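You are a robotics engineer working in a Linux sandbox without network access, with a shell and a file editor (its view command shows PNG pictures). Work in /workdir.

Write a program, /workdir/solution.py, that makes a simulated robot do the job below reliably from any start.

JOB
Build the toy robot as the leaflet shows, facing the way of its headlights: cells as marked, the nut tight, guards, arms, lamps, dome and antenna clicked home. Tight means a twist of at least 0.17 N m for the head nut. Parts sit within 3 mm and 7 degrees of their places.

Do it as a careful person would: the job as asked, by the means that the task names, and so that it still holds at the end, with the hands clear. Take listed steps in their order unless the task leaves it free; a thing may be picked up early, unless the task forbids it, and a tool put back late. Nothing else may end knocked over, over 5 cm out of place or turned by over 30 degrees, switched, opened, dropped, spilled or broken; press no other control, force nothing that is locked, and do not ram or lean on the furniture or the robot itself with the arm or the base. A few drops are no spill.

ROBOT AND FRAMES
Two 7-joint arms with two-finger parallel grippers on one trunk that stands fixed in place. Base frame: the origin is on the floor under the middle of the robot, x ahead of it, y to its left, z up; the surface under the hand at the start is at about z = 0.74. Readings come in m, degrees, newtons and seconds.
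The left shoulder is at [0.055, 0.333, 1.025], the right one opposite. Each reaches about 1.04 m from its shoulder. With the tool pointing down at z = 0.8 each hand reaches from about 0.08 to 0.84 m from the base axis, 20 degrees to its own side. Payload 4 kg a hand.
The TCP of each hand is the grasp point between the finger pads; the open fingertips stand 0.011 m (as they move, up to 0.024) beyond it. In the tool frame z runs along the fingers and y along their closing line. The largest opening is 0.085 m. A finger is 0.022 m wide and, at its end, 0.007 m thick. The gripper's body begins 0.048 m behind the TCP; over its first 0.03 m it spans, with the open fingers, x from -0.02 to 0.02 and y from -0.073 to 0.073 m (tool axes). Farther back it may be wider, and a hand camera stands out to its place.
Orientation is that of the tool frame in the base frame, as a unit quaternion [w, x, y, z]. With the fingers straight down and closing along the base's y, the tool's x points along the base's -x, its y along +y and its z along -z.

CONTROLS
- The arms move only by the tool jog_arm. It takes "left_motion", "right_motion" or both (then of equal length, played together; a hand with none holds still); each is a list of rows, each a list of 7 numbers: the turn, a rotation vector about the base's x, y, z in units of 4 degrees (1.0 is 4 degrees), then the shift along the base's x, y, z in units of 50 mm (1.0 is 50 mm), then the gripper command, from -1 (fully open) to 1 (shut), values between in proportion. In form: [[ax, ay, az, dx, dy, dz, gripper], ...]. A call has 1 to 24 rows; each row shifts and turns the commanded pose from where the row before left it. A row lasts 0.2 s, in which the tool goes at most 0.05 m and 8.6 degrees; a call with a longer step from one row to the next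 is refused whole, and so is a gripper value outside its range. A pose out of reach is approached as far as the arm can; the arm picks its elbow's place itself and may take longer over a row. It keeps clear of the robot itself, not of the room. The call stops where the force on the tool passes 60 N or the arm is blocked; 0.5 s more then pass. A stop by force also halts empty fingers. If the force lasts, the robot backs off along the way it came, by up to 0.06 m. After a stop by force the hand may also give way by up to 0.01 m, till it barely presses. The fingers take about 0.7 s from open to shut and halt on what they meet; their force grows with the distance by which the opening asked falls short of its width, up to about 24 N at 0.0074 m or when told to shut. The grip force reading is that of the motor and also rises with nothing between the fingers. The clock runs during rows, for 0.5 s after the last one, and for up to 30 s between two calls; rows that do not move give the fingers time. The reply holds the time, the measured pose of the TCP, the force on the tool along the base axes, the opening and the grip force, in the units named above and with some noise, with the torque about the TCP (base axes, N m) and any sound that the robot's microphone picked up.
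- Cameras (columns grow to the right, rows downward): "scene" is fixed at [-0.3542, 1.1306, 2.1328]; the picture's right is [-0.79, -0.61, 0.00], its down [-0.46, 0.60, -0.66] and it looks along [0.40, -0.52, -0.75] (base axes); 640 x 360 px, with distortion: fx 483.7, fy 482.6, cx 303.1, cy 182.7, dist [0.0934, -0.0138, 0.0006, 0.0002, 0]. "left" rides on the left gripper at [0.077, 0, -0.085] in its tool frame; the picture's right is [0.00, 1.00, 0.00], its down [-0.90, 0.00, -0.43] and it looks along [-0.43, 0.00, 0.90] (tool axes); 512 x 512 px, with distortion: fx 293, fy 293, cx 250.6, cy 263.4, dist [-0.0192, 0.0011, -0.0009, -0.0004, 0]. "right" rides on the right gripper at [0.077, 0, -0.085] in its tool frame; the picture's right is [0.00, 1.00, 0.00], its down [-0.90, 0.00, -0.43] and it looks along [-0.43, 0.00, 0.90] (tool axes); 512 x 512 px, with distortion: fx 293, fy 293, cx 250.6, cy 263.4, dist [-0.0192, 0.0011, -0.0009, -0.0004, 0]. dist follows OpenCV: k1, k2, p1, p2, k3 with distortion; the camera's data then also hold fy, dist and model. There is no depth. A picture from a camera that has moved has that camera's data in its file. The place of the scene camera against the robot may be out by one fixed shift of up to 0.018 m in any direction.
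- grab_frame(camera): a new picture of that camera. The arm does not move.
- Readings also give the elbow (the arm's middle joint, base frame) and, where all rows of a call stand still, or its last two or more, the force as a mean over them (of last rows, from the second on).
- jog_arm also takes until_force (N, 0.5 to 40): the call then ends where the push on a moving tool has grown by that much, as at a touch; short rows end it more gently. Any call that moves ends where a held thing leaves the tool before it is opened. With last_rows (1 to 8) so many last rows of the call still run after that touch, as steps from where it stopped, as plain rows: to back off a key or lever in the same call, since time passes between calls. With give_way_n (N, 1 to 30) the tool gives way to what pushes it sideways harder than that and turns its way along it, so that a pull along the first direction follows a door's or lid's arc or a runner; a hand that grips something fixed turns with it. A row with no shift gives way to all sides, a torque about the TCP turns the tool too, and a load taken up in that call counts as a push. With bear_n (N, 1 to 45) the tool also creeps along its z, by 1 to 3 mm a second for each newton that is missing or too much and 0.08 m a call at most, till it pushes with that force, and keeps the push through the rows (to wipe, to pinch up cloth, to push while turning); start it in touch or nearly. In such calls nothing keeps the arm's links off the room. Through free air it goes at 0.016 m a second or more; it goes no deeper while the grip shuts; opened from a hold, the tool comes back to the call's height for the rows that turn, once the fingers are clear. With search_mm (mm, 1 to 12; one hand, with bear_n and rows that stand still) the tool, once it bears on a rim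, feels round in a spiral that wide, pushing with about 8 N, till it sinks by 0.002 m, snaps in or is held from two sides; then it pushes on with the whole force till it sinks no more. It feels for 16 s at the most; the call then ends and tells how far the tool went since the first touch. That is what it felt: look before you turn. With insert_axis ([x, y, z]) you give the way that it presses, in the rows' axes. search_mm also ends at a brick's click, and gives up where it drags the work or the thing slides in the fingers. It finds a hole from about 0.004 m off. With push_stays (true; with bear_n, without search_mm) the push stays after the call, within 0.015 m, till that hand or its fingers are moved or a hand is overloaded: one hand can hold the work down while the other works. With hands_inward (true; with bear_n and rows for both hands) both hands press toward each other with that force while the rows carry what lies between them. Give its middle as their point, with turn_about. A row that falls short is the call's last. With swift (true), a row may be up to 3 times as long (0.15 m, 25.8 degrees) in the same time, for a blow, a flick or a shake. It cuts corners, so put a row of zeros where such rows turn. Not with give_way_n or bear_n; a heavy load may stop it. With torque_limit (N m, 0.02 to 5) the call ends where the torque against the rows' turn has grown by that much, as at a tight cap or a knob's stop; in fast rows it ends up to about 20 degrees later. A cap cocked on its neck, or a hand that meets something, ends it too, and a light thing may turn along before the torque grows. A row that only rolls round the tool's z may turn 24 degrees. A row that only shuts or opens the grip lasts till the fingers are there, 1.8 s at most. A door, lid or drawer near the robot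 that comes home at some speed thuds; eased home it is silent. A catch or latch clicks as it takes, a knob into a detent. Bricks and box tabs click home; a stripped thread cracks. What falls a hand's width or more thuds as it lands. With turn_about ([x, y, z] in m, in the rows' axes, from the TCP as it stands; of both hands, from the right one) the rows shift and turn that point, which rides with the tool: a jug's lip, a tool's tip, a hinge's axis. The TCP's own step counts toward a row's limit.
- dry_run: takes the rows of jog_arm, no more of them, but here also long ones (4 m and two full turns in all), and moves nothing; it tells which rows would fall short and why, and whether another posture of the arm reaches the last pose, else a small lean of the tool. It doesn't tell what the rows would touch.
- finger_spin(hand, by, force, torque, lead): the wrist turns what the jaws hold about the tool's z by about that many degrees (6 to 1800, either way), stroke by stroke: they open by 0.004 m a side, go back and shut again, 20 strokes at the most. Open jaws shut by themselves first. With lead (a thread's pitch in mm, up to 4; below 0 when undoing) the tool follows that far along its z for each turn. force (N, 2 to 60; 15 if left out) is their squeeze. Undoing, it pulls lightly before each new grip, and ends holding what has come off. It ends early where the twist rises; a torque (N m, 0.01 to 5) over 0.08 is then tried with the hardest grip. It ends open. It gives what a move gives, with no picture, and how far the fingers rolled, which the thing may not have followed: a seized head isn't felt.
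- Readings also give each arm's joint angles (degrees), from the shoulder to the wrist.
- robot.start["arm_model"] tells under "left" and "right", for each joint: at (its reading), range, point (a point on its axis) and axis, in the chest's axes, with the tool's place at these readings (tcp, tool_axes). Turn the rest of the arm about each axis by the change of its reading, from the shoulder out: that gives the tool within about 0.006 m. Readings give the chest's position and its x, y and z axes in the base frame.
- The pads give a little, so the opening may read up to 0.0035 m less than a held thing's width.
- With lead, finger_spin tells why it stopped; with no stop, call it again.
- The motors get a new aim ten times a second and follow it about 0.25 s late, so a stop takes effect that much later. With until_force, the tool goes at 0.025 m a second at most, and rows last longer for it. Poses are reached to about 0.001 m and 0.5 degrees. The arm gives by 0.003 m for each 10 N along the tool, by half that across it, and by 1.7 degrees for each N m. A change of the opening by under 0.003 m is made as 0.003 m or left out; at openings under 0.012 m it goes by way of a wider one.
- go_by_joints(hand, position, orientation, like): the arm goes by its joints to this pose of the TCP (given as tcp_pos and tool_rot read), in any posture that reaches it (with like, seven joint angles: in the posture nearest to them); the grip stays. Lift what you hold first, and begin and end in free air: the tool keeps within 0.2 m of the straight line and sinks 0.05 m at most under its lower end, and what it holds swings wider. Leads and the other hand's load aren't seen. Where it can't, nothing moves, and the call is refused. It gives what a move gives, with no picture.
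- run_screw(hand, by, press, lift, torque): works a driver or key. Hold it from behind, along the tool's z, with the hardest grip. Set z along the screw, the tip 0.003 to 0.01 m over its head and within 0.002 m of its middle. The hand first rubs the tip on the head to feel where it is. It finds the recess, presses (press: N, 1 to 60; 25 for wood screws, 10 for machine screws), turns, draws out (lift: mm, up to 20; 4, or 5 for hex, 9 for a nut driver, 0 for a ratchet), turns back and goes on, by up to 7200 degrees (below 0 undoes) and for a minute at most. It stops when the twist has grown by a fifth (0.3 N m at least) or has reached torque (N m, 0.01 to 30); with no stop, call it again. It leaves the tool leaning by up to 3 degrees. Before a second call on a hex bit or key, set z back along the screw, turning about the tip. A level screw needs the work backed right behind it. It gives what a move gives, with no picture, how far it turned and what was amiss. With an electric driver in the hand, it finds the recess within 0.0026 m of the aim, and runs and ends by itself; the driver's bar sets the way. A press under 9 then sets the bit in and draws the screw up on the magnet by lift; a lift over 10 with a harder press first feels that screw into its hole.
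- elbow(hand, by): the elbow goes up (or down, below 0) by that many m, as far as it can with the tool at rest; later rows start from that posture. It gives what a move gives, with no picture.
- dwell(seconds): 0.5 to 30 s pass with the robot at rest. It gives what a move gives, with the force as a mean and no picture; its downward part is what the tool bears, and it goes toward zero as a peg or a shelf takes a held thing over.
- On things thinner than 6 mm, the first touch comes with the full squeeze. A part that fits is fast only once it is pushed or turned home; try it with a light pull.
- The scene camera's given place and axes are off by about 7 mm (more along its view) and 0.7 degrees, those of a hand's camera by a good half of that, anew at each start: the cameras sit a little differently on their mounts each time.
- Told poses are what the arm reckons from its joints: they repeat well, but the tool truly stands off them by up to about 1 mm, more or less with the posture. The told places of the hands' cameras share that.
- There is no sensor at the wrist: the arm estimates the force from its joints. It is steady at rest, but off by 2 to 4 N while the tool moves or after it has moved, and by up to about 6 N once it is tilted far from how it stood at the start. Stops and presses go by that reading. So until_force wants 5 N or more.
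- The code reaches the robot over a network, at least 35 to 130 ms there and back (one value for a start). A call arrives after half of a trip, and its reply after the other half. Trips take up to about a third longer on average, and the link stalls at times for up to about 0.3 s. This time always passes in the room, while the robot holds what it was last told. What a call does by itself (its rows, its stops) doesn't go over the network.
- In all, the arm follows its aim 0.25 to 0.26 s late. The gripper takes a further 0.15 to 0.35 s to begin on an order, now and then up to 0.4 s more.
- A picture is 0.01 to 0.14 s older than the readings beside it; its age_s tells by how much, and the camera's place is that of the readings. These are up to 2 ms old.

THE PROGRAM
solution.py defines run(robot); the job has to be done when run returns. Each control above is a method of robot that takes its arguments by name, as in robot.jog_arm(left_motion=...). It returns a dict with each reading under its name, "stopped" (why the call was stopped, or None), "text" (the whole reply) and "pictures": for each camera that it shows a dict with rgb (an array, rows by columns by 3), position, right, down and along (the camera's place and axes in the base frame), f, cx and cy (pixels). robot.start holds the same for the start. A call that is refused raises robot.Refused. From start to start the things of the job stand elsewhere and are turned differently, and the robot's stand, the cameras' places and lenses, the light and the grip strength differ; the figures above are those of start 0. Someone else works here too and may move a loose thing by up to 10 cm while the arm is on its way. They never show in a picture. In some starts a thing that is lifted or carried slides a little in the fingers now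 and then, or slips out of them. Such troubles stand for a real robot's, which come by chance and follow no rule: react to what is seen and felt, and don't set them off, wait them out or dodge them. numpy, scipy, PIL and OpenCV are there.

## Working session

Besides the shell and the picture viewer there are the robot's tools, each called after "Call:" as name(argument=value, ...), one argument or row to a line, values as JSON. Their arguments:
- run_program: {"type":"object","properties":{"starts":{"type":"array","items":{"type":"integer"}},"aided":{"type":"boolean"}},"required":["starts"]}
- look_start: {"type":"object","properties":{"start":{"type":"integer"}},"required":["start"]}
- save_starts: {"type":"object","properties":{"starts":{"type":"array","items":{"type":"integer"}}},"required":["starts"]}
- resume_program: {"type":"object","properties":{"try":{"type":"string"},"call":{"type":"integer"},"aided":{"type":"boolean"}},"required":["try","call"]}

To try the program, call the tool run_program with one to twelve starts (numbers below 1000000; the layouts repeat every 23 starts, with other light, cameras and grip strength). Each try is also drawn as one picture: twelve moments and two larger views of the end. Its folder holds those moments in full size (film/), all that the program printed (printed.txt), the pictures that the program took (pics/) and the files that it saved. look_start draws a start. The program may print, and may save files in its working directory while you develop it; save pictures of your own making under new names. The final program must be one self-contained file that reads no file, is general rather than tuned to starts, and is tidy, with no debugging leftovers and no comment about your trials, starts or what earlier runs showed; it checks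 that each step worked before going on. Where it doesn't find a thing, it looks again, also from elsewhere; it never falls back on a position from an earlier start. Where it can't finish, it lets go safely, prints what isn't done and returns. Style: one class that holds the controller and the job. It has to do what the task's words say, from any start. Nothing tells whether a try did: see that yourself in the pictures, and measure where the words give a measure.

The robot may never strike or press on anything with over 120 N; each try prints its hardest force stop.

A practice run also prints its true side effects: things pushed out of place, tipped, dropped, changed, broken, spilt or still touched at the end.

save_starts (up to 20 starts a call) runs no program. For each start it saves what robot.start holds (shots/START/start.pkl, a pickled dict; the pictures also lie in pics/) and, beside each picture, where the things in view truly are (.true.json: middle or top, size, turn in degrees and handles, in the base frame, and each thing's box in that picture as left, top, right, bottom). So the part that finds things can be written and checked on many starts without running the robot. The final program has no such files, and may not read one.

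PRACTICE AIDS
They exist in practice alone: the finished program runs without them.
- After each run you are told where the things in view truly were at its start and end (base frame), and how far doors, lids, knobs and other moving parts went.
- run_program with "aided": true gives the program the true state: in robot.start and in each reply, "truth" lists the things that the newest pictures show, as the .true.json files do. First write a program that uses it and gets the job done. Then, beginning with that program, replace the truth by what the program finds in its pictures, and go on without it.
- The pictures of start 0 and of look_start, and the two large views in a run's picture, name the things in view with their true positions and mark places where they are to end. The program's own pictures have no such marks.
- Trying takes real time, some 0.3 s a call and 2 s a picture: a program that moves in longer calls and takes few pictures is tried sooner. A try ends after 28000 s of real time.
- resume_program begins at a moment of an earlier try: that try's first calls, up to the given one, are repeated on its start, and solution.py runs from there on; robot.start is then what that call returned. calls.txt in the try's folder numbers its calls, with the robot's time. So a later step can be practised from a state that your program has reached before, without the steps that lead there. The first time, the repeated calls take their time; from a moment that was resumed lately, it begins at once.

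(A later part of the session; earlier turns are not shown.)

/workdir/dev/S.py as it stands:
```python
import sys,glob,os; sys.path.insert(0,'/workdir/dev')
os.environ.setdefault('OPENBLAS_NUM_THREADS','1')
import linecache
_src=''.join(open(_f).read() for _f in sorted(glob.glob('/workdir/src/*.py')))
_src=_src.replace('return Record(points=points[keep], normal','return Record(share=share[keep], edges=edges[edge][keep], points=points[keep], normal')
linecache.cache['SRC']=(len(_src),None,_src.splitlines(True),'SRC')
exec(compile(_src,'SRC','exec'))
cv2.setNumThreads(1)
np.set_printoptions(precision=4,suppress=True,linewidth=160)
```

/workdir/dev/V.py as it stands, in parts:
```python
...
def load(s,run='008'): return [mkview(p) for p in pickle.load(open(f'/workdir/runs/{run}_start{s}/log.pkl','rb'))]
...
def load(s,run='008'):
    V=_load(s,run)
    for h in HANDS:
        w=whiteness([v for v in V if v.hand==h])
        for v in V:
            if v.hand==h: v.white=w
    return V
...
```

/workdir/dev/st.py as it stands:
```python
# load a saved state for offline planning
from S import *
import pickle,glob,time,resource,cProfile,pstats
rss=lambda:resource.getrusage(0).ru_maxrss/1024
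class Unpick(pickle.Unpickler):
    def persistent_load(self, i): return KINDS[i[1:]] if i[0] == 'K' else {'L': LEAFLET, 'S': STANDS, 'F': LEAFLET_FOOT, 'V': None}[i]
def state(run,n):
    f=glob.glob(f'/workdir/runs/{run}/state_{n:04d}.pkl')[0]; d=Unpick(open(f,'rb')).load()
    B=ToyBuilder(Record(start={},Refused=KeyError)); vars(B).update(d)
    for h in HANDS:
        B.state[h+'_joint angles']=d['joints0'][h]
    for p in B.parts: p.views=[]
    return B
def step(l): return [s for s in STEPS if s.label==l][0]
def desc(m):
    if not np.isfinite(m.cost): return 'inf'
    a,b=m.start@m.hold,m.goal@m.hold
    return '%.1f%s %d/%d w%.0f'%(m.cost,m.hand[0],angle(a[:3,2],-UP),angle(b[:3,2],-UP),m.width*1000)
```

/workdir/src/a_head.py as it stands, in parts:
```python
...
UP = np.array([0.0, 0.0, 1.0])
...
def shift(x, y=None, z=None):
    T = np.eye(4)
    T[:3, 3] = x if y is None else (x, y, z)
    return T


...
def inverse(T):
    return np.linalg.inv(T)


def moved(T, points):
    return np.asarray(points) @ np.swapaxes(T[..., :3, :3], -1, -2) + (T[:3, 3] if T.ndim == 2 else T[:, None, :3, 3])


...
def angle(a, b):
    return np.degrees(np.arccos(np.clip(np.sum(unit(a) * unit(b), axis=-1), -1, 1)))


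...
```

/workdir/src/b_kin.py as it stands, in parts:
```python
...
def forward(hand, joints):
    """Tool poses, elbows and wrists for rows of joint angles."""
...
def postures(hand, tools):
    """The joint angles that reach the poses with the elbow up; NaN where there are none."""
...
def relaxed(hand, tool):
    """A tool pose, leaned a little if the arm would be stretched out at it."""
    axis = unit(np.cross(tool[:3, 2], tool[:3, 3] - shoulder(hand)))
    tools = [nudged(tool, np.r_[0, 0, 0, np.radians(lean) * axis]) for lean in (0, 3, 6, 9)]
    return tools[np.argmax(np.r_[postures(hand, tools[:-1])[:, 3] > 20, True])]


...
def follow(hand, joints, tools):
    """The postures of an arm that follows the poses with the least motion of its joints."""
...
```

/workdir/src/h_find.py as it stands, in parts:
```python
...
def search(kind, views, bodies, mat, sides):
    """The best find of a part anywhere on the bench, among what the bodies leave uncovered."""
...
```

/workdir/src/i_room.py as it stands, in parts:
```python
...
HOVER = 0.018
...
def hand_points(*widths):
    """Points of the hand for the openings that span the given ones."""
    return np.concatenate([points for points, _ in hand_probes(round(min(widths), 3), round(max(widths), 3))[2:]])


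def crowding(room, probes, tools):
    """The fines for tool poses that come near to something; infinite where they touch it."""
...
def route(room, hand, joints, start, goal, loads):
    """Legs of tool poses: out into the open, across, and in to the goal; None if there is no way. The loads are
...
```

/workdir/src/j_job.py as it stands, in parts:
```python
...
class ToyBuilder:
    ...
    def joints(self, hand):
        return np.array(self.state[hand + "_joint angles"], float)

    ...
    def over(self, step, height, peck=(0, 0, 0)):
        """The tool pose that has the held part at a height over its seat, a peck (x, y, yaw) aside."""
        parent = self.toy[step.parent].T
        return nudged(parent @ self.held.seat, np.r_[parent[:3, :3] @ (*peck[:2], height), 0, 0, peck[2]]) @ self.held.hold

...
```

```bash
cd /workdir/dev; sed -n '940,960p' ../runs/019_start151/calls.txt | tr '\n' ';'; cat > q2.py <<'E'
from st import *
import sys
np.set_printoptions(precision=3,suppress=True,linewidth=200)
def load_view(run,n):
    f=sorted(glob.glob(f'/workdir/runs/{run}/v{n:03d}_*.pkl'))[0]; return pickle.load(open(f,'rb'))
B=state('019_start151',955); print(B.joints('left'),B.joints('right')); part=B.held; st=step('antenna')
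d=load_view('019_start151',114)
start=shift(0,0,.025)@[T for n,T,f in d['parts'] if f][0]@part.hold
B.tool=lambda h:start
goal=B.over(st,st.depth+HOVER)
print(goal,relaxed('left',goal))
room=B.room(part); w=part.width
loads=[np.r_[hand_points(w),moved(inverse(part.hold),part.kind.shape.cloud[::7])]]*3
legs=route(room,'left',postures('left',start)[0],start,relaxed('left',goal),loads)
j=postures('left',start)[0]
for leg in legs:
    tr=follow('left',j,leg); j=tr[-1]
    print('leg')
    for T,q,p in zip(leg,tr,postures('left',leg)): print(T[:3,3],angle(T[:3,2],-UP).round(),q.round(),p.round()[[3,5]],crowding(room,[(loads[0],(4,.4,.05))],T[None]))
T=forward('left',B.joints('left'))[0][0]; print(T)
E
./py q2.py
```

```text
940 1654.1 s elbow;941 1655.9 s jog_arm;942 1657.0 s dwell;943 1657.2 s grab_frame;944 1659.4 s jog_arm;945 1661.8 s jog_arm;946 1662.7 s jog_arm;947 1663.5 s jog_arm;948 1664.4 s jog_arm;949 1665.8 s jog_arm;950 1667.8 s jog_arm;951 1668.8 s elbow;952 1670.9 s jog_arm;953 1674.7 s jog_arm;954 1678.6 s jog_arm;955 1681.6 s jog_arm;956 1684.2 s jog_arm;957 1686.4 s jog_arm;958 1688.6 s jog_arm;959 1691.5 s jog_arm;960 1693.3 s elbow;[ 18.1  55.2  15.8  34.7 -24.3 113.8 -27.4] [24.8  9.4 24.7 88.8 -4.  82.5 -0.1]
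[[ 0.857  0.275 -0.436  0.572]
 [ 0.247 -0.961 -0.121  0.141]
 [-0.453 -0.004 -0.892  0.962]
 [ 0.     0.     0.     1.   ]] [[ 0.857  0.275 -0.436  0.572]
 [ 0.247 -0.961 -0.121  0.141]
 [-0.453 -0.004 -0.892  0.962]
 [ 0.     0.     0.     1.   ]]
leg
[ 0.398 -0.242  0.82 ] 27.0 [70. 52. -0. 76. 35. 43. 98.] [76. 43.] [0.]
[ 0.395 -0.239  0.827] 27.0 [70. 50. -0. 77. 35. 43. 98.] [77. 43.] [0.]
[ 0.39  -0.234  0.837] 27.0 [70. 49. -0. 78. 35. 43. 98.] [78. 43.] [0.]
[ 0.384 -0.229  0.847] 27.0 [70. 47. -0. 79. 34. 44. 98.] [79. 44.] [0.]
[ 0.381 -0.226  0.854] 27.0 [70. 46. -0. 80. 34. 44. 98.] [80. 44.] [0.]
[ 0.379 -0.224  0.857] 27.0 [71. 46. -0. 80. 34. 44. 98.] [80. 44.] [0.]
leg
[ 0.379 -0.219  0.86 ] 27.0 [70. 45. -0. 81. 33. 45. 97.] [81. 45.] [0.]
[ 0.379 -0.211  0.864] 26.0 [70. 44.  0. 81. 31. 46. 94.] [81. 46.] [0.]
[ 0.377 -0.199  0.872] 24.0 [70. 43.  1. 81. 28. 47. 89.] [81. 47.] [0.]
[ 0.375 -0.186  0.879] 22.0 [69. 42.  1. 82. 25. 49. 85.] [82. 49.] [0.]
[ 0.371 -0.174  0.886] 20.0 [69. 40.  2. 82. 22. 50. 80.] [82. 51.] [0.]
[ 0.367 -0.163  0.893] 19.0 [68. 39.  3. 83. 19. 52. 76.] [83. 52.] [0.]
[ 0.361 -0.152  0.9  ] 17.0 [68. 38.  3. 83. 16. 54. 71.] [83. 54.] [0.]
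[ 0.355 -0.141  0.908] 14.0 [68. 36.  4. 83. 13. 55. 67.] [83. 56.] [0.]
[ 0.348 -0.131  0.916] 12.0 [67. 35.  5. 84. 10. 57. 62.] [84. 57.] [0.]
[ 0.34  -0.122  0.924] 10.0 [67. 34.  6. 84.  7. 59. 57.] [84. 59.] [0.]
[ 0.331 -0.113  0.932] 8.0 [67. 32.  7. 85.  4. 61. 53.] [85. 61.] [0.]
[ 0.321 -0.105  0.941] 5.0 [67. 31.  7. 85.  1. 62. 48.] [85. 63.] [0.]
[ 0.311 -0.097  0.95 ] 3.0 [66. 29.  8. 86. -2. 64. 43.] [86. 64.] [0.]
[ 0.304 -0.092  0.957] 1.0 [66. 28.  9. 86. -4. 66. 40.] [86. 65.] [0.]
[ 0.3  -0.09  0.96] 0.0 [66. 28.  9. 86. -5. 66. 38.] [86. 66.] [0.]
leg
[ 0.305 -0.088  0.96 ] 1.0 [66. 28. 10. 86. -5. 67. 36.] [85. 67.] [0.]
[ 0.314 -0.084  0.961] 2.0 [65. 29. 11. 84. -7. 69. 34.] [84. 68.] [0.]
[ 0.329 -0.078  0.962] 3.0 [63. 30. 12. 82. -8. 71. 30.] [82. 71.] [0.]
[ 0.343 -0.071  0.963] 5.0 [ 61.  31.  14.  80. -10.  74.  26.] [80. 73.] [0.]
[ 0.357 -0.063  0.964] 7.0 [ 60.  33.  16.  78. -12.  76.  22.] [78. 75.] [0.]
[ 0.371 -0.055  0.966] 8.0 [ 58.  34.  17.  76. -14.  79.  18.] [75. 78.] [0.]
[ 0.384 -0.046  0.967] 10.0 [ 56.  35.  19.  74. -16.  82.  14.] [73. 80.] [0.]
[ 0.398 -0.037  0.969] 12.0 [ 54.  37.  20.  72. -18.  84.  10.] [71. 82.] [0.]
[ 0.411 -0.027  0.971] 14.0 [ 52.  38.  22.  69. -20.  87.   6.] [69. 85.] [0.]
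[ 0.424 -0.016  0.973] 16.0 [ 49.  39.  23.  67. -22.  90.   2.] [67. 87.] [0.]
[ 0.437 -0.005  0.976] 17.0 [ 47.  41.  24.  65. -24.  93.  -3.] [64. 90.] [0.]
[0.45  0.008 0.978] 19.0 [ 44.  42.  26.  63. -26.  96.  -7.] [62. 92.] [0.]
[0.462 0.021 0.981] 21.0 [ 42.  44.  27.  60. -28.  99. -12.] [60. 95.] [0.]
[0.474 0.035 0.984] 23.0 [ 39.  45.  28.  58. -30. 102. -17.] [57. 97.] [0.]
[0.486 0.05  0.987] 25.0 [ 36.  47.  29.  56. -32. 105. -22.] [ 55. 100.] [0.]
[0.493 0.061 0.989] 26.0 [ 35.  47.  30.  54. -33. 107. -25.] [ 53. 102.] [0.]
[0.497 0.066 0.991] 27.0 [ 34.  48.  30.  53. -34. 108. -27.] [ 52. 103.] [0.]
leg
[0.5   0.069 0.99 ] 27.0 [ 33.  48.  30.  53. -34. 108. -26.] [ 52. 103.] [0.]
[0.505 0.074 0.988] 27.0 [ 32.  49.  30.  52. -34. 108. -26.] [ 51. 103.] [0.]
[0.512 0.081 0.985] 27.0 [ 31.  50.  30.  51. -34. 109. -25.] [ 50. 104.] [0.05]
[0.52  0.089 0.982] 27.0 [ 30.  50.  30.  50. -34. 109. -25.] [ 49. 104.] [4.45]
[0.527 0.096 0.979] 27.0 [ 29.  51.  30.  48. -34. 110. -24.] [ 48. 105.] [4.45]
[0.535 0.104 0.976] 27.0 [ 28.  52.  30.  47. -34. 110. -23.] [ 46. 106.] [4.45]
[0.542 0.111 0.973] 27.0 [ 27.  53.  30.  45. -34. 111. -23.] [ 45. 106.] [4.45]
[0.55  0.119 0.971] 27.0 [ 25.  54.  30.  44. -34. 112. -22.] [ 43. 107.] [4.45]
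[0.557 0.126 0.968] 27.0 [ 24.  55.  30.  42. -34. 112. -22.] [ 41. 108.] [4.45]
[0.565 0.134 0.965] 27.0 [ 23.  56.  30.  40. -34. 113. -22.] [ 39. 109.] [4.45]
[0.57  0.139 0.963] 27.0 [ 22.  57.  30.  39. -34. 114. -22.] [ 38. 110.] [0.45]
[0.572 0.141 0.962] 27.0 [ 22.  58.  30.  38. -34. 114. -22.] [ 37. 110.] [0.05]
[[ 0.871  0.271 -0.41   0.573]
 [ 0.245 -0.963 -0.117  0.135]
 [-0.426  0.001 -0.905  0.988]
 [ 0.     0.     0.     1.   ]]
```

```bash
cd /workdir/runs; python - <<'E'
import glob,re
n=0
for f in sorted(glob.glob('0*/log.txt')):
    t=open(f).read()
    if 'resumed' in t[:200]: continue
    n+=1
    blks=re.split(r'(?m)^(?===)',t)
    for i,b in enumerate(blks):
        if 'slipped out' in b:
            inj='INJECTED' in b
            tk=re.findall(r'take (.*?) cost.*?at (\[.*?\])',b); nb=blks[i+1] if i+1<len(blks) else ''
            r=re.search(r'RECOVER \D*(\[.*?\])',nb); q=re.search(r'recovered (\[.*?\])',nb)
            print(f.split('/')[0],'INJ' if inj else 'nat',tk[-1] if tk else '', 'lost',r and r.group(1),'found',q and q.group(1), 'held-view' if ' held ' in b else '')
print(n)
E
```

```text
011_start80 nat ('guard right', '[0.35 0.   0.75]') lost [0.35 0.   0.77] found [0.35 0.   0.75] held-view
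011_start80 nat ('claw right', '[0.28 0.1  0.74]') lost [ 0.51 -0.03  0.9 ] found [0.47 0.   0.75] held-view
011_start80 nat ('antenna right', '[ 0.36 -0.25  0.75]') lost [ 0.44 -0.16  0.84] found [ 0.42 -0.18  0.75] held-view
011_start81 nat ('cell right', '[0.28 0.42 0.76]') lost [0.28 0.42 0.84] found [0.27 0.43 0.76] held-view
011_start81 nat ('waist ring left', '[0.3  0.1  0.75]') lost [0.3  0.1  0.77] found [0.3  0.1  0.75] held-view
011_start81 nat ('torso left', '[0.45 0.21 0.75]') lost [0.45 0.21 0.82] found [0.45 0.15 0.75] held-view
011_start81 nat ('antenna left', '[ 0.31 -0.37  0.75]') lost [ 0.31 -0.34  0.82] found [ 0.36 -0.3   0.75] 
012_start100 nat ('guard left', '[ 0.6  -0.04  0.75]') lost [ 0.6  -0.04  0.77] found [ 0.6  -0.04  0.75] held-view
012_start100 INJ ('backpack left', '[ 0.38 -0.27  0.75]') lost [ 0.39 -0.18  0.83] found [0.33 0.41 0.76] 
012_start105 INJ ('backpack left', '[ 0.64 -0.08  0.74]') lost [ 0.63 -0.03  0.84] found [ 0.7  -0.04  0.76] 
012_start108 nat ('cover left', '[0.31 0.51 0.75]') lost [0.31 0.51 0.77] found [0.3  0.51 0.75] held-view
012_start110 nat ('waist ring right', '[0.53 0.02 0.75]') lost [0.53 0.02 0.82] found [0.51 0.02 0.77] held-view
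012_start112 INJ ('panel left', '[0.47 0.2  0.75]') lost [0.64 0.05 0.97] found [0.6  0.04 0.75] 
012_start95 INJ ('panel right', '[0.42 0.15 0.75]') lost [0.5  0.04 0.91] found [0.42 0.15 0.75] 
012_start98 INJ ('antenna left', '[ 0.31 -0.24  0.75]') lost [0.46 0.14 0.92] found [0.48 0.02 0.76] held-view
013_start119 INJ ('dome left', '[ 0.28 -0.14  0.75]') lost [ 0.45 -0.01  0.97] found [ 0.45 -0.01  0.75] 
013_start120 INJ ('panel right', '[0.27 0.2  0.75]') lost [0.35 0.1  0.91] found [0.31 0.09 0.75] 
013_start120 INJ ('nut right', '[0.22 0.31 0.74]') lost [0.22 0.31 0.79] found [0.21 0.35 0.76] 
013_start122 INJ ('backpack right', '[ 0.65 -0.4   0.76]') lost [ 0.64 -0.4   0.87] found [ 0.54 -0.42  0.76] 
013_start125 INJ ('claw right', '[ 0.35 -0.23  0.75]') lost [ 0.38 -0.18  0.85] found [ 0.39 -0.18  0.75] 
013_start130 INJ ('dome left', '[ 0.44 -0.14  0.75]') lost [ 0.38 -0.13  0.95] found [ 0.31 -0.07  0.77] 
013_start130 nat ('dome right', '[ 0.39 -0.14  0.78]') lost [0.48 0.22 0.89] found [0.52 0.2  0.78] held-view
013_start132 nat ('cell left', '[0.47 0.48 0.76]') lost [0.47 0.48 0.78] found [0.47 0.48 0.76] held-view
013_start132 nat ('backpack right', '[ 0.51 -0.09  0.75]') lost [ 0.53 -0.08  0.86] found [ 0.5  -0.09  0.77] held-view
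019_start138 INJ ('backpack left', '[ 0.39 -0.05  0.75]') lost [ 0.39 -0.04  0.84] found [ 0.4  -0.05  0.76] 
019_start140 INJ ('panel left', '[0.42 0.3  0.75]') lost [0.55 0.36 0.99] found [0.56 0.12 0.75] 
019_start141 INJ ('dome right', '[ 0.66 -0.26  0.75]') lost [ 0.68 -0.2   0.85] found [ 0.83 -0.26  0.74] 
019_start146 INJ ('claw right', '[ 0.48 -0.33  0.75]') lost [ 0.48 -0.33  0.81] found [ 0.48 -0.34  0.75] 
019_start147 nat ('guard right', '[ 0.36 -0.14  0.75]') lost [ 0.36 -0.14  0.82] found [ 0.37 -0.14  0.75] held-view
019_start147 nat ('cell left', '[0.3  0.59 0.76]') lost [0.31 0.59 0.78] found [0.31 0.59 0.76] held-view
019_start147 INJ ('panel right', '[0.32 0.3  0.75]') lost [0.42 0.15 0.88] found [0.41 0.16 0.75] 
019_start147 INJ ('claw right', '[0.26 0.17 0.74]') lost [0.29 0.16 0.83] found None 
019_start150 nat ('backpack right', '[ 0.26 -0.38  0.75]') lost [ 0.48 -0.01  0.93] found [ 0.67 -0.19  0.74] held-view
019_start155 nat ('arm right', '[ 0.51 -0.42  0.74]') lost [ 0.51 -0.42  0.77] found [ 0.51 -0.42  0.74] held-view
019_start157 INJ ('panel right', '[0.32 0.3  0.75]') lost None found None held-view
019_start160 INJ ('claw right', '[0.26 0.25 0.74]') lost [0.27 0.25 0.82] found None 
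45
```

```bash
cd /workdir; cat src/a_head.py src/e_render.py src/f_colour.py src/g_fit.py
```

```text
"""Builds the toy robot of the leaflet with two arms and their hand cameras."""
import contextlib
import functools
import itertools
from types import SimpleNamespace as Record

import cv2
import numpy as np
from scipy import linalg, ndimage
from scipy.sparse.csgraph import dijkstra
from scipy.spatial.distance import cdist
from scipy.spatial.transform import Rotation

MM = 0.001
UP = np.array([0.0, 0.0, 1.0])
HANDS = ("left", "right")
OTHER = {"left": "right", "right": "left"}
TABLE_TOP, MAT_TOP = 0.740, 0.748


# ---------------------------------------------------------------- rigid poses (4 x 4, metres)

def unit(v):
    v = np.asarray(v, float)
    return v / np.maximum(np.linalg.norm(v, axis=-1, keepdims=True), 1e-12)


def turn(axis, degrees):
    """Pose(s) turned about the coordinate axis 0, 1 or 2."""
    a = np.radians(degrees)
    T = np.tile(np.eye(4), np.shape(a) + (1, 1))
    i, j = (axis + 1) % 3, (axis + 2) % 3
    T[..., i, i] = T[..., j, j] = np.cos(a)
    T[..., j, i], T[..., i, j] = np.sin(a), -np.sin(a)
    return T


def shift(x, y=None, z=None):
    T = np.eye(4)
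    T[:3, 3] = x if y is None else (x, y, z)
    return T


def pose(position, rotation):
    T = shift(position)
    T[:3, :3] = rotation[:3, :3]
    return T


def inverse(T):
    return np.linalg.inv(T)


def moved(T, points):
    return np.asarray(points) @ np.swapaxes(T[..., :3, :3], -1, -2) + (T[:3, 3] if T.ndim == 2 else T[:, None, :3, 3])


def nudged(T, step):
    """T shifted, and turned about its own origin, along the world's axes."""
    return pose(T[:3, 3] + step[:3], Rotation.from_rotvec(step[3:]).as_matrix() @ T[:3, :3])


def offset(A, B):
    """The step for which nudged(B, step) is A."""
    return np.r_[A[:3, 3] - B[:3, 3], Rotation.from_matrix(A[:3, :3] @ B[:3, :3].T).as_rotvec()]


def apart(A, B):
    """Distance and angle in degrees between two poses."""
    step = offset(A, B)
    return np.linalg.norm(step[:3]), np.degrees(np.linalg.norm(step[3:]))


def angle(a, b):
    return np.degrees(np.arccos(np.clip(np.sum(unit(a) * unit(b), axis=-1), -1, 1)))


def aligning(a, b):
    """The least turn that takes direction a to direction b."""
    return pose(np.zeros(3), Rotation.align_vectors([unit(b)], [unit(a)])[0].as_matrix())


def bearing(direction):
    return np.degrees(np.arctan2(direction[1], direction[0]))


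def heading(T):
    return bearing(T[:, 0])


def levelled(T):
    """The pose that stands upright on the mat where T is."""
    return pose(np.r_[T[:2, 3], MAT_TOP], turn(2, heading(T)))


def slope(yaw, descent):
    """The direction towards yaw that goes down by so many degrees."""
    return (turn(2, yaw) @ turn(1, descent))[:3, 0]


def downward(yaw, lean=0.0):
    """The tool pointing down with its camera looking towards yaw; it leans that way too."""
    return turn(2, yaw) @ turn(1, 180.0 - lean)


def eased(rows):
    """Shares of a way for steps of at most one of its rows, shorter at the two ends."""
    count = int(np.ceil(rows + 1e-6))
    return np.r_[0.35, 1:count, count - 0.35, count] / count if count > 1 else np.ones(1)


def between(A, B, stride):
    """Poses on the straight way from A to B."""
    distance, degrees = apart(B, A)
    return [nudged(A, share * offset(B, A)) for share in eased(max(distance / stride, degrees / 8))]


# ---------------------------------------------------------------- drawing shapes into a view

def project(view, points):
    """Pixels and depths of world points."""
    local = (np.asarray(points) - view.camera[:3, 3]) @ view.camera[:3, :3]
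    return view.focal * local[..., :2] / np.maximum(local[..., 2:], 1e-3) + view.centre, local[..., 2]


def rays(view, pixels):
    flat = (np.asarray(pixels, float) - view.centre) / view.focal
    return unit(np.concatenate([flat, np.ones(flat.shape[:-1] + (1,))], axis=-1) @ view.camera[:3, :3].T)


def at_height(view, pixels, z):
    d = rays(view, pixels)
    return view.camera[:3, 3] + d * (z - view.camera[2, 3]) / np.minimum(d[..., 2:], -1e-3)


def window(view, shape, T, margin):
    """The pixel box (left, top, right, bottom) round a shape, or None if it is out of view."""
    pixels, depth = project(view, moved(T, shape.corners))
    pixels = pixels[depth > 0.02]
    if not len(pixels):
        return None
    size = view.image.shape[1::-1]
    low = np.clip(np.floor(pixels.min(0) - margin), 0, size).astype(int)
    high = np.clip(np.ceil(pixels.max(0) + margin), 0, size).astype(int)
    return None if np.any(high - low <= margin) else np.r_[low, high]


def spans(first, last):
    """For ranges of integers: the range that each member belongs to, and the member."""
    count = np.maximum(last - first + 1, 0)
    owner = np.repeat(np.arange(len(count)), count)
    return owner, np.arange(len(owner)) - np.repeat(np.cumsum(count) - count - first, count)


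def render(view, bodies, box, step=1):
    """The nearest face at every step-th pixel of the box; face -1 stands for nothing."""
    corners = np.concatenate([moved(T, s.points)[s.faces] for s, T in bodies])
    normals = np.concatenate([s.normals @ T[:3, :3].T for s, T in bodies])
    levels = np.sum(normals * corners[:, 0], axis=1)
    pixels, depth = project(view, corners)
    pixels = (pixels - box[:2]) / step
    width, height = (box[2:] - box[:2] + step - 1) // step
    clearance = normals @ view.camera[:3, 3] - levels
    keep = np.flatnonzero((clearance > 1e-6) & (depth.min(1) > 0.012) & (pixels[..., 0].max(1) >= 0)
                          & (pixels[..., 0].min(1) <= width))
    tri = pixels[keep]
    tri = np.take_along_axis(tri, np.argsort(tri[..., 1], axis=1)[..., None], axis=1)
    face, row = spans(np.ceil(np.maximum(tri[:, 0, 1], 0)).astype(int),
                      np.floor(np.minimum(tri[:, 2, 1], height - 1)).astype(int))
    (x0, y0), (x1, y1), (x2, y2) = tri[face].transpose(1, 2, 0)
    long = x0 + (x2 - x0) * (row - y0) / (y2 - y0 + 1e-9)
    short = np.where(row < y1, x0 + (x1 - x0) * (row - y0) / (y1 - y0 + 1e-9),
                     x1 + (x2 - x1) * (row - y1) / (y2 - y1 + 1e-9))
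    line, column = spans(np.ceil(np.clip(np.minimum(long, short), 0, width)).astype(int),
                         np.floor(np.clip(np.maximum(long, short), -1, width - 1)).astype(int))
    face = keep[face]
    slope = -(normals[face] @ view.camera[:3, :3]) / clearance[face, None]
    start = (slope[:, 0] * (box[0] - view.centre[0]) / view.focal[0]
             + slope[:, 1] * (box[1] + step * row - view.centre[1]) / view.focal[1] + slope[:, 2])
    nearness = start[line] + (slope[:, 0] * step / view.focal[0])[line] * column
    keys = np.full(width * height, -1)
    np.maximum.at(keys, (row * width)[line] + column, (nearness * 1e6).astype(np.int64) << 20 | face[line])
    return Record(face=np.where(keys < 0, -1, keys & 0xFFFFF).reshape(height, width), box=box, step=step,
                  normals=np.r_[normals, [UP]], levels=np.r_[levels, -10.0],
                  materials=np.concatenate([s.materials for s, _ in bodies] + [[MATERIAL["other"]]]),
                  body=np.concatenate([np.full(len(s.faces), k) for k, (s, _) in enumerate(bodies)] + [[-1]]))


def outline(view, shape, T, others, spacing=2.5):
    """Points on the visible edges of a shape, with the materials to their two sides."""
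    box = window(view, shape, T, 5)
    if box is None:
        return None
    eye = moved(inverse(T), view.camera[:3, 3])
    facing = np.sum(shape.normals * (eye - shape.points[shape.faces[:, 0]]), axis=1)[shape.beside] > 0
    edges = shape.edges[(facing[:, 0] != facing[:, 1]) | (shape.sharp & facing[:, 0])]
    ends, depth = project(view, moved(T, shape.points[edges]))
    along = ends[:, 1] - ends[:, 0]
    length = np.minimum(np.linalg.norm(along, axis=1), 900) * (depth.min(1) > 0.02) / spacing
    reached = np.r_[0, np.cumsum(length)]
    edge, tick = spans(np.ceil(reached[:-1]).astype(int), np.ceil(reached[1:]).astype(int) - 1)
    share = ((tick - reached[edge]) / length[edge])[:, None]
    points = (1 - share) * shape.points[edges[edge, 0]] + share * shape.points[edges[edge, 1]]
    world = moved(T, points)
    normal = unit(along[edge])[:, ::-1] * (1, -1)
    probes = project(view, world)[0][:, None] + np.array([-1.3, 1.3, -3.0, 3.0])[:, None] * normal[:, None]
    probes = np.round(probes).astype(int) - box[:2]
    inside = np.all((probes >= 0) & (probes < box[2:] - box[:2]), axis=(1, 2))
    drawn = render(view, [(shape, T)] + others, box)
    face = drawn.face[tuple(np.clip(probes, 0, box[2:] - box[:2] - 1)[..., ::-1].transpose(2, 0, 1))]
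    normals, materials, body = drawn.normals[face], drawn.materials[face], drawn.body[face]
    above = np.sum(normals * world[:, None], axis=2) - drawn.levels[face]
    reach = 0.8 * MM + 2.5 * np.linalg.norm(world - view.camera[:3, 3], axis=1, keepdims=True) / view.focal[0]
    own = (np.abs(above) < reach) & (body == 0)
    crease = own[:, 0] & own[:, 1] & (materials[:, 0] == materials[:, 1])
    keep = inside & own[:, :2].any(1) & np.all(above[:, :2] > -reach, axis=1)
    keep &= np.all(materials != MATERIAL["hand"], axis=1)
    keep &= ~crease | (np.sum(normals[:, 0] * normals[:, 1], axis=1) < 0.86)
    plain = np.all((materials[:, :2] == materials[:, 2:]) & (np.sum(normals[:, :2] * normals[:, 2:], axis=2) > 0.8), axis=1)
    return Record(points=points[keep], normal=normal[keep], materials=materials[keep, :2], plain=plain[keep],
                  spacing=spacing) if keep.sum() > 3 else None



# ---------------------------------------------------------------- colours

# Each material's shades against the mat: share; mean brightness, blueness, redness; their spread (Cholesky).
SHADES = {
    "mat": [(100, -0.2, -0.3, 0, 18, 0.2, 2, -0.3, 0, 1.8)],
    "wood": [(100, 0.7, -17, 14, 19, 0.7, 2.6, -1.4, -1, 2.5)],
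    "blue": [(4, -115, 48, -11, 30, -3, 16, 3, -7, 6),
             (5, -78, 53, -27, 23, -0.1, 6.6, 0, -2.3, 3),
             (26, -75, 47, -23, 26, -0.1, 8.9, 0.6, -4.6, 3.3),
             (69, -3, 58, -27, 21, -1.9, 7.9, 1.3, -5, 2.3)],
    "navy": [(10, -148, 48, -3, 23, 6, 17, -2, -3, 6),
             (53, -46, 78, -25, 24, 3.8, 6.9, -1.2, -3.3, 2.7),
             (47, -21, 71, -21, 24, -5.9, 9.1, 2.7, -3.7, 2.3)],
    "red": [(3, -143, -4, 128, 23, -0.4, 4, 7.4, -5, 13),
            (4, -145, -12, 80, 25, 0, 6, 4, -3, 16),
            (7, -90, -14, 102, 27, 2.1, 3.8, -3.1, -4.3, 13),
            (54, -52, -7.1, 112, 21, 1.9, 3.8, -3.8, -7.3, 8.4),
            (39, -20, 6.1, 68, 21, 2.7, 3.8, -11, -11, 9.8)],
    "green": [(4, -165, -75, -75, 25, -6, 14, -7, 15, 8),
              (6, -135, -60, -56, 27, -3, 9, -5, 4, 9),
              (63, -58, -68, -91, 21, 1.7, 5, -1.7, 5, 6.5),
              (37, -32, -50, -77, 25, 12, 11, 11, 11, 3.6)],
    "orange": [(4, -115, -50, 78, 22, -3, 7, 0, -3, 6),
               (23, -53, -51, 59, 33, 1.9, 8.2, -1.6, -5.2, 3.4),
               (77, -43, -70, 70, 24, -2.8, 6.3, -0.4, -2.1, 3)],
    "gold": [(3, -105, -75, 35, 24, -4, 9, -2, 2, 8),
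             (32, -52, -60, 22, 30, 4.3, 13, -2.6, -3.1, 3),
             (37, -42, -87, 25, 29, -3.3, 8.3, -3, -0.9, 3.5),
             (31, 27, -56, -2.1, 15, 1.8, 10, -0.8, -1.8, 5.1),
             (8, 40, -22, 4, 9, 4, 6, -2, 0, 3)],
    "grey": [(6, -108, -2, 2, 34, 2, 6.5, -1, -2.3, 3),
             (20, -47, 7.7, -2.6, 24, 1.5, 4.4, -0.4, -1.4, 2.4),
             (80, 14, 17, -6.9, 24, 0.9, 2.3, -0.4, -0.4, 1.8)],
    "black": [(4, -200, -10, 10, 20, -3, 10, 1, -1, 8),
              (17, -147, -6.2, 5.1, 29, 2.2, 6.4, -1, -1.5, 3.8),
              (83, -90, 9.6, -2.4, 29, 3, 3.6, -1.6, -0.6, 2.6)],
    "cream": [(8, -85, -13, 12, 38, 1, 8, -1, -1, 5),
              (18, -13, -2.6, 2.2, 23, -0.3, 3.6, -0.3, -1.4, 2.5),
              (82, 29, 10, -4.3, 22, 1.9, 3.1, -1, -0.8, 1.9)],
    "steel": [(14, -130, -3, 4, 30, 4, 6, -2, -1.5, 3.3),
              (44, -40, -1.6, 3.5, 21, 1.9, 6, -0.8, -3.6, 3.1),
              (56, -17, 14, -5.1, 20, 1.3, 3.5, -0.6, -1.3, 2.2)],
    "brass": [(7, -140, -56, 42, 21, -5, 8, -2, 0, 6),
              (16, -80, -79, 37, 21, -0.1, 7.9, -1, -0.1, 7.4),
              (56, -24, -63, 20, 38, 4.4, 6.4, -5.1, -2, 3.2),
              (29, 33, -38, -3.3, 19, 7.2, 12, -4.7, -5.1, 5.2)],
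    "glass": [(100, -4.3, -10, 0.1, 22, 1.5, 3.3, -1.2, -0.9, 2.1)],
    "hole": [(100, -200, -20, 15, 17, -7, 15, 0, 0, 35)],
}
TONE_LOW, TONE_STEP, TONE_COUNT = np.array([-230, -130, -120]), np.array([12, 2.5, 2.5]), (28, 100, 108)


def colour_tables():
    """For every tone and material: how well the two agree, and the log odds against the bare bench."""
    tone = TONE_LOW + TONE_STEP * (np.indices(TONE_COUNT).reshape(3, -1).T + 0.5)
    density = np.full((len(tone), len(MATERIALS)), 2e-8, np.float32)
    for name, shades in SHADES.items():
        for share, *numbers in shades:
            spread = np.zeros((3, 3))
            spread[np.tril_indices(3)] = numbers[3:]
            far = np.sum(((tone - numbers[:3]) @ np.linalg.inv(spread).T) ** 2, axis=1)
            density[:, MATERIAL[name]] += share / 1400 / np.linalg.det(spread) * (1 + far / 8) ** -5.5
    fits = density / (density + 0.15 * density.max(1, keepdims=True) + 1e-7)
    fits[:, MATERIAL["other"]] = 1
    fits[:, MATERIAL["cream"]] = fits[:, [MATERIAL["cream"], MATERIAL["mat"]]].max(1)  # in shadow it looks like the mat
    bench = 0.6 * density[:, [MATERIAL["mat"]]] + 0.4 * density[:, [MATERIAL["wood"]]]
    return fits, np.clip(np.log(density / (bench + 0.03 * density.max(1, keepdims=True) + 1e-7)), -3, 3)


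COLOUR_FITS, COLOUR_ODDS = colour_tables()


def colour_index(view, colours):
    """Rows of the colour tables for colours from a view."""
    r, g, b = np.moveaxis(colours * (128 / view.white).astype(np.float32), -1, 0)
    total = r + g + b + 45
    tone = (100 * np.log(total / 429), 300 * (b - g) / total, 300 * (r - g) / total)
    return np.ravel_multi_index([((t - low) / step).astype(int) for t, low, step in zip(tone, TONE_LOW, TONE_STEP)],
                                TONE_COUNT, mode="clip")


def whiteness(views):
    """The colour of the mat in a camera's views."""
    pixels = np.mgrid[4:508:6, 4:316:6].reshape(2, -1).T
    colours = []
    for view in views:
        x, y, _ = at_height(view, pixels, MAT_TOP).T
        colours.append(view.image[pixels[:, 1], pixels[:, 0]][(x > 0.2) & (x < 0.75) & (np.abs(y - 0.1) < 0.55)])
    colours = np.concatenate(colours) + 1.0
    tints = np.log(colours[:, ::2] / colours[:, 1:2])
    tint = np.array([0.145, -0.29])
    for width in (0.07, 0.05, 0.03, 0.03):
        weight = np.exp(-0.5 * np.sum(((tints - tint) / width) ** 2, axis=1)) * (colours[:, 1] > 60)
        tint = weight @ tints / weight.sum()
    return np.exp([tint[0], 0, tint[1]]) * (weight @ colours[:, 1] / weight.sum())


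# ---------------------------------------------------------------- fitting shapes to edges

PLAY = np.array([1, 1, 1, 2, 2, 2])  # a camera's shift (m) and turn (rad) for each metre of its slack


def bystanders(view, shape, T, bodies):
    """Those of the bodies, and the fingers, that may hide a shape or lie right behind it."""
    eye = view.camera[:3, 3]
    centre = moved(T, shape.centre) - eye
    spread = lambda radius, to: np.degrees(np.arcsin(min(1.0, radius / np.linalg.norm(to))))
    near = []
    for other, place in list(bodies) + [(view.fingers, view.tool)]:
        to = moved(place, other.centre) - eye
        if other is not shape or place is not T:
            if angle(centre, to) < spread(shape.radius, centre) + spread(other.radius, to):
                near.append((other, place))
    return near


def edge_places(view, edge, pixels, reach):
    """Where the picture has an edge across from each outline point, and how far to trust it."""
    steps = np.arange(-reach - 2.5, reach + 2.6, 0.5)
    along = edge.normal[:, ::-1] * (1, -1)
    grid = pixels[:, None] + steps[:, None] * edge.normal[:, None]
    profile = sum(cv2.remap(view.image, (grid + k * along[:, None]).astype(np.float32), None, cv2.INTER_CUBIC,
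                            borderMode=cv2.BORDER_REPLICATE).astype(np.float32) for k in (-1, 0, 1)) / 3
    slope = np.linalg.norm(profile[:, 6:-2] - profile[:, 2:-6], axis=2) / 2
    low, here, high = slope[:, :-2], slope[:, 1:-1], slope[:, 2:]
    first, second = (colour_index(view, side) for side in (profile[:, :-10], profile[:, 10:]))
    a, b = edge.materials[:, :1], edge.materials[:, 1:]
    suits = COLOUR_FITS[first, a] * COLOUR_FITS[second, b]
    suits = suits * np.where(a == b, 0.5, 1 - 0.8 * np.maximum(COLOUR_FITS[first, b] * (b > 0), COLOUR_FITS[second, a] * (a > 0)))
    merit = (here >= low) & (here >= high)
    merit = merit * here ** 2 / (here ** 2 + 36) * (0.05 + suits)
    rows = np.arange(len(pixels))
    best = rows, np.argmax(merit * here ** 0.25 * np.exp(-0.5 * (steps[5:-5] / reach) ** 2), axis=1)
    shifts = steps[5:-5][best[1]] + 0.25 * (low - high)[best] / np.minimum((low - 2 * here + high)[best], -1e-6)
    return pixels + np.clip(shifts, -reach - 1, reach + 1)[:, None] * edge.normal, np.minimum(1.0, 2.5 * merit[best])


def sighting(view, shape, T, bodies, reach):
    """The outline of a shape in a view, matched to the picture's edges."""
    size = view.focal[0] * shape.radius / np.linalg.norm(moved(T, shape.centre) - view.camera[:3, 3])
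    edge = outline(view, shape, T, bystanders(view, shape, T, bodies), np.clip(size / 25, 1.2, 3.5))
    if edge is not None:
        edge.found, edge.trust = edge_places(view, edge, project(view, moved(T, edge.points))[0], reach)
    return edge


def misses(view, edge, T):
    """By how many pixels the picture's edges lie off an outline, and how that changes with the pose of the shape,
    with the play of the camera, and with a swelling of the shape."""
    world = moved(T, edge.points)
    pixels, depth = project(view, world)
    slope = np.c_[edge.normal * view.focal, -np.sum(edge.normal * (pixels - view.centre), axis=1)]
    slope = slope / depth[:, None] @ view.camera[:3, :3].T
    camera = np.c_[slope, np.cross(world - view.camera[:3, 3], slope)] * view.slack * PLAY
    swelling = 0.2 * np.diff(np.int8(edge.materials == 0), axis=1)
    miss = np.sum((edge.found - pixels) * edge.normal, axis=1) - swelling[:, 0] * view.play[6]
    return miss, np.c_[slope, np.cross(world - T[:3, 3], slope), camera, swelling]


def evidence(view, edge, T, reach):
    """Normal equations for nudging T, and the change of the view's play that goes with a nudge."""
    miss, J = misses(view, edge, T)
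    weight = edge.trust * np.where(edge.plain, 1.0, 0.4) / (1 + (miss / (0.2 + 0.3 * reach)) ** 2) ** 2
    weight = weight / (0.4 ** 2 * (1 + weight.sum() / 120))
    H, b = J.T @ (J * weight[:, None]), J.T @ (weight * miss)
    coupled = np.linalg.solve(H[6:, 6:] + np.eye(7), np.c_[H[6:, :6], b[6:] - view.play])
    return H[:6, :6] - H[:6, 6:] @ coupled[:, :6], b[:6] - H[:6, 6:] @ coupled[:, 6], coupled


def support(view, edge, T):
    """The log odds that the picture shows an outline; how many of its points show, and how many should."""
    miss = misses(view, edge, T)[0]
    crease = edge.materials[:, 0] == edge.materials[:, 1]
    faint = np.where(crease | ~edge.plain, 0.6, 0.2)
    odds = np.log(faint + (1 - faint) * edge.trust * 5 * np.exp(-0.5 * (miss / 0.6) ** 2))
    weight = np.where(crease, 0.3, 1.0)
    return (odds.sum() * edge.spacing / 2.5 - view.play @ view.play / 2,
            weight @ (np.minimum(1, 2 * edge.trust) * (np.abs(miss) < 1.2)), weight.sum())


def certainty(metres, degrees, frame=None, lever=np.zeros(3)):
    """The information matrix of spreads along, and about, the axes of a frame at the end of a lever."""
    spread = np.r_[np.broadcast_to(metres, 3), np.radians(np.broadcast_to(degrees, 3))]
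    carried = np.eye(6)
    carried[:3, 3:] = np.cross(np.eye(3), lever).T
    carried = carried if frame is None else np.kron(np.eye(2), frame[:3, :3].T) @ carried
    return carried.T @ np.diag(spread ** -2.0) @ carried


def fit(shape, guess, prior, views, bodies, reaches=(5, 3, 2, 1.5), start=None):
    """The pose near the guess that suits the views, with their support and the share of its outline that they match.
    It comes with copies of the views whose cameras have taken up their slack."""
    T, views = guess if start is None else start, [Record(**vars(view)) for view in views]
    for reach in reaches:
        edges = [(view, edge) for view in views if (edge := sighting(view, shape, T, bodies, reach)) is not None]
        for _ in range(3):
            terms = [evidence(view, edge, T, reach) for view, edge in edges]
            H = prior + sum(term[0] for term in terms)
            step = np.linalg.solve(H, prior @ offset(guess, T) + sum(term[1] for term in terms))
            T = nudged(T, step)
            for (view, _), (_, _, coupled) in zip(edges, terms):
                change = coupled @ np.r_[-step, 1]
                view.play, view.camera = view.play + change, nudged(view.camera, -change[:6] * view.slack * PLAY)
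    odds, shown, seen = sum((np.array(support(view, edge, T)) for view, edge in edges), np.zeros(3))
    return Record(T=T, information=H, views=views, support=odds, seen=seen, match=shown / max(seen, 1))


def calibrate(views, landmarks, reaches):
    """Corrects the views and the landmarks: for each hand, its camera's mount and the bias of its readings."""
    hands = {hand: 12 * i for i, hand in enumerate(HANDS)}
    first = 12 * len(HANDS)
    prior = linalg.block_diag(*[certainty(4 * MM, 0.6), certainty(0.6 * MM, 1e-3)] * len(HANDS), *[m.prior for m in landmarks])
    guesses = [mark.T for mark in landmarks]
    mounts = {view.hand: inverse(view.tool) @ view.camera for view in views}
    biases = {view.hand: nudged(np.eye(4), offset(view.tool, view.told)) for view in views}
    for reach in reaches:
        bodies = [(mark.shape, mark.T) for mark in landmarks]
        pairs = [(view, k, sighting(view, *body, bodies, reach)) for view in views for k, body in enumerate(bodies)]
        pairs += [(view, None, sighting(view, view.fingers, view.tool, [], reach)) for view in views]
        for _ in range(3):
            H, b = prior, prior @ np.concatenate(
                [np.r_[offset(MOUNT, mounts[hand]), offset(np.eye(4), biases[hand])] for hand in HANDS]
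                + [offset(guess, mark.T) for guess, mark in zip(guesses, landmarks)])
            for view, k, edge in pairs:
                if edge is None:
                    continue
                T = view.tool if k is None else landmarks[k].T
                more_H, more_b, _ = evidence(view, edge, T, reach)
                link, carried = np.zeros((6, len(b))), np.eye(6)
                carried[:3, 3:] = np.cross(T[:3, 3] - view.camera[:3, 3], np.eye(3))
                link[:, hands[view.hand]:][:, :6] = -carried @ np.kron(np.eye(2), view.tool[:3, :3])
                if k is not None:
                    link[:3, hands[view.hand] + 6:][:, :3] = -np.eye(3)
                    link[:, first + 6 * k:][:, :6] = np.eye(6)
                H, b = H + link.T @ more_H @ link, b + link.T @ more_b
            steps = iter(np.linalg.solve(H, b).reshape(-1, 6))
            for hand in HANDS:
                mounts[hand], biases[hand] = nudged(mounts[hand], next(steps)), nudged(biases[hand], next(steps))
            for mark in landmarks:
                mark.T = nudged(mark.T, next(steps))
            for view in views:
                view.tool = shift(biases[view.hand][:3, 3]) @ view.told
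                view.camera = view.tool @ mounts[view.hand]
    return mounts, {hand: bias[:3, 3] for hand, bias in biases.items()}
```

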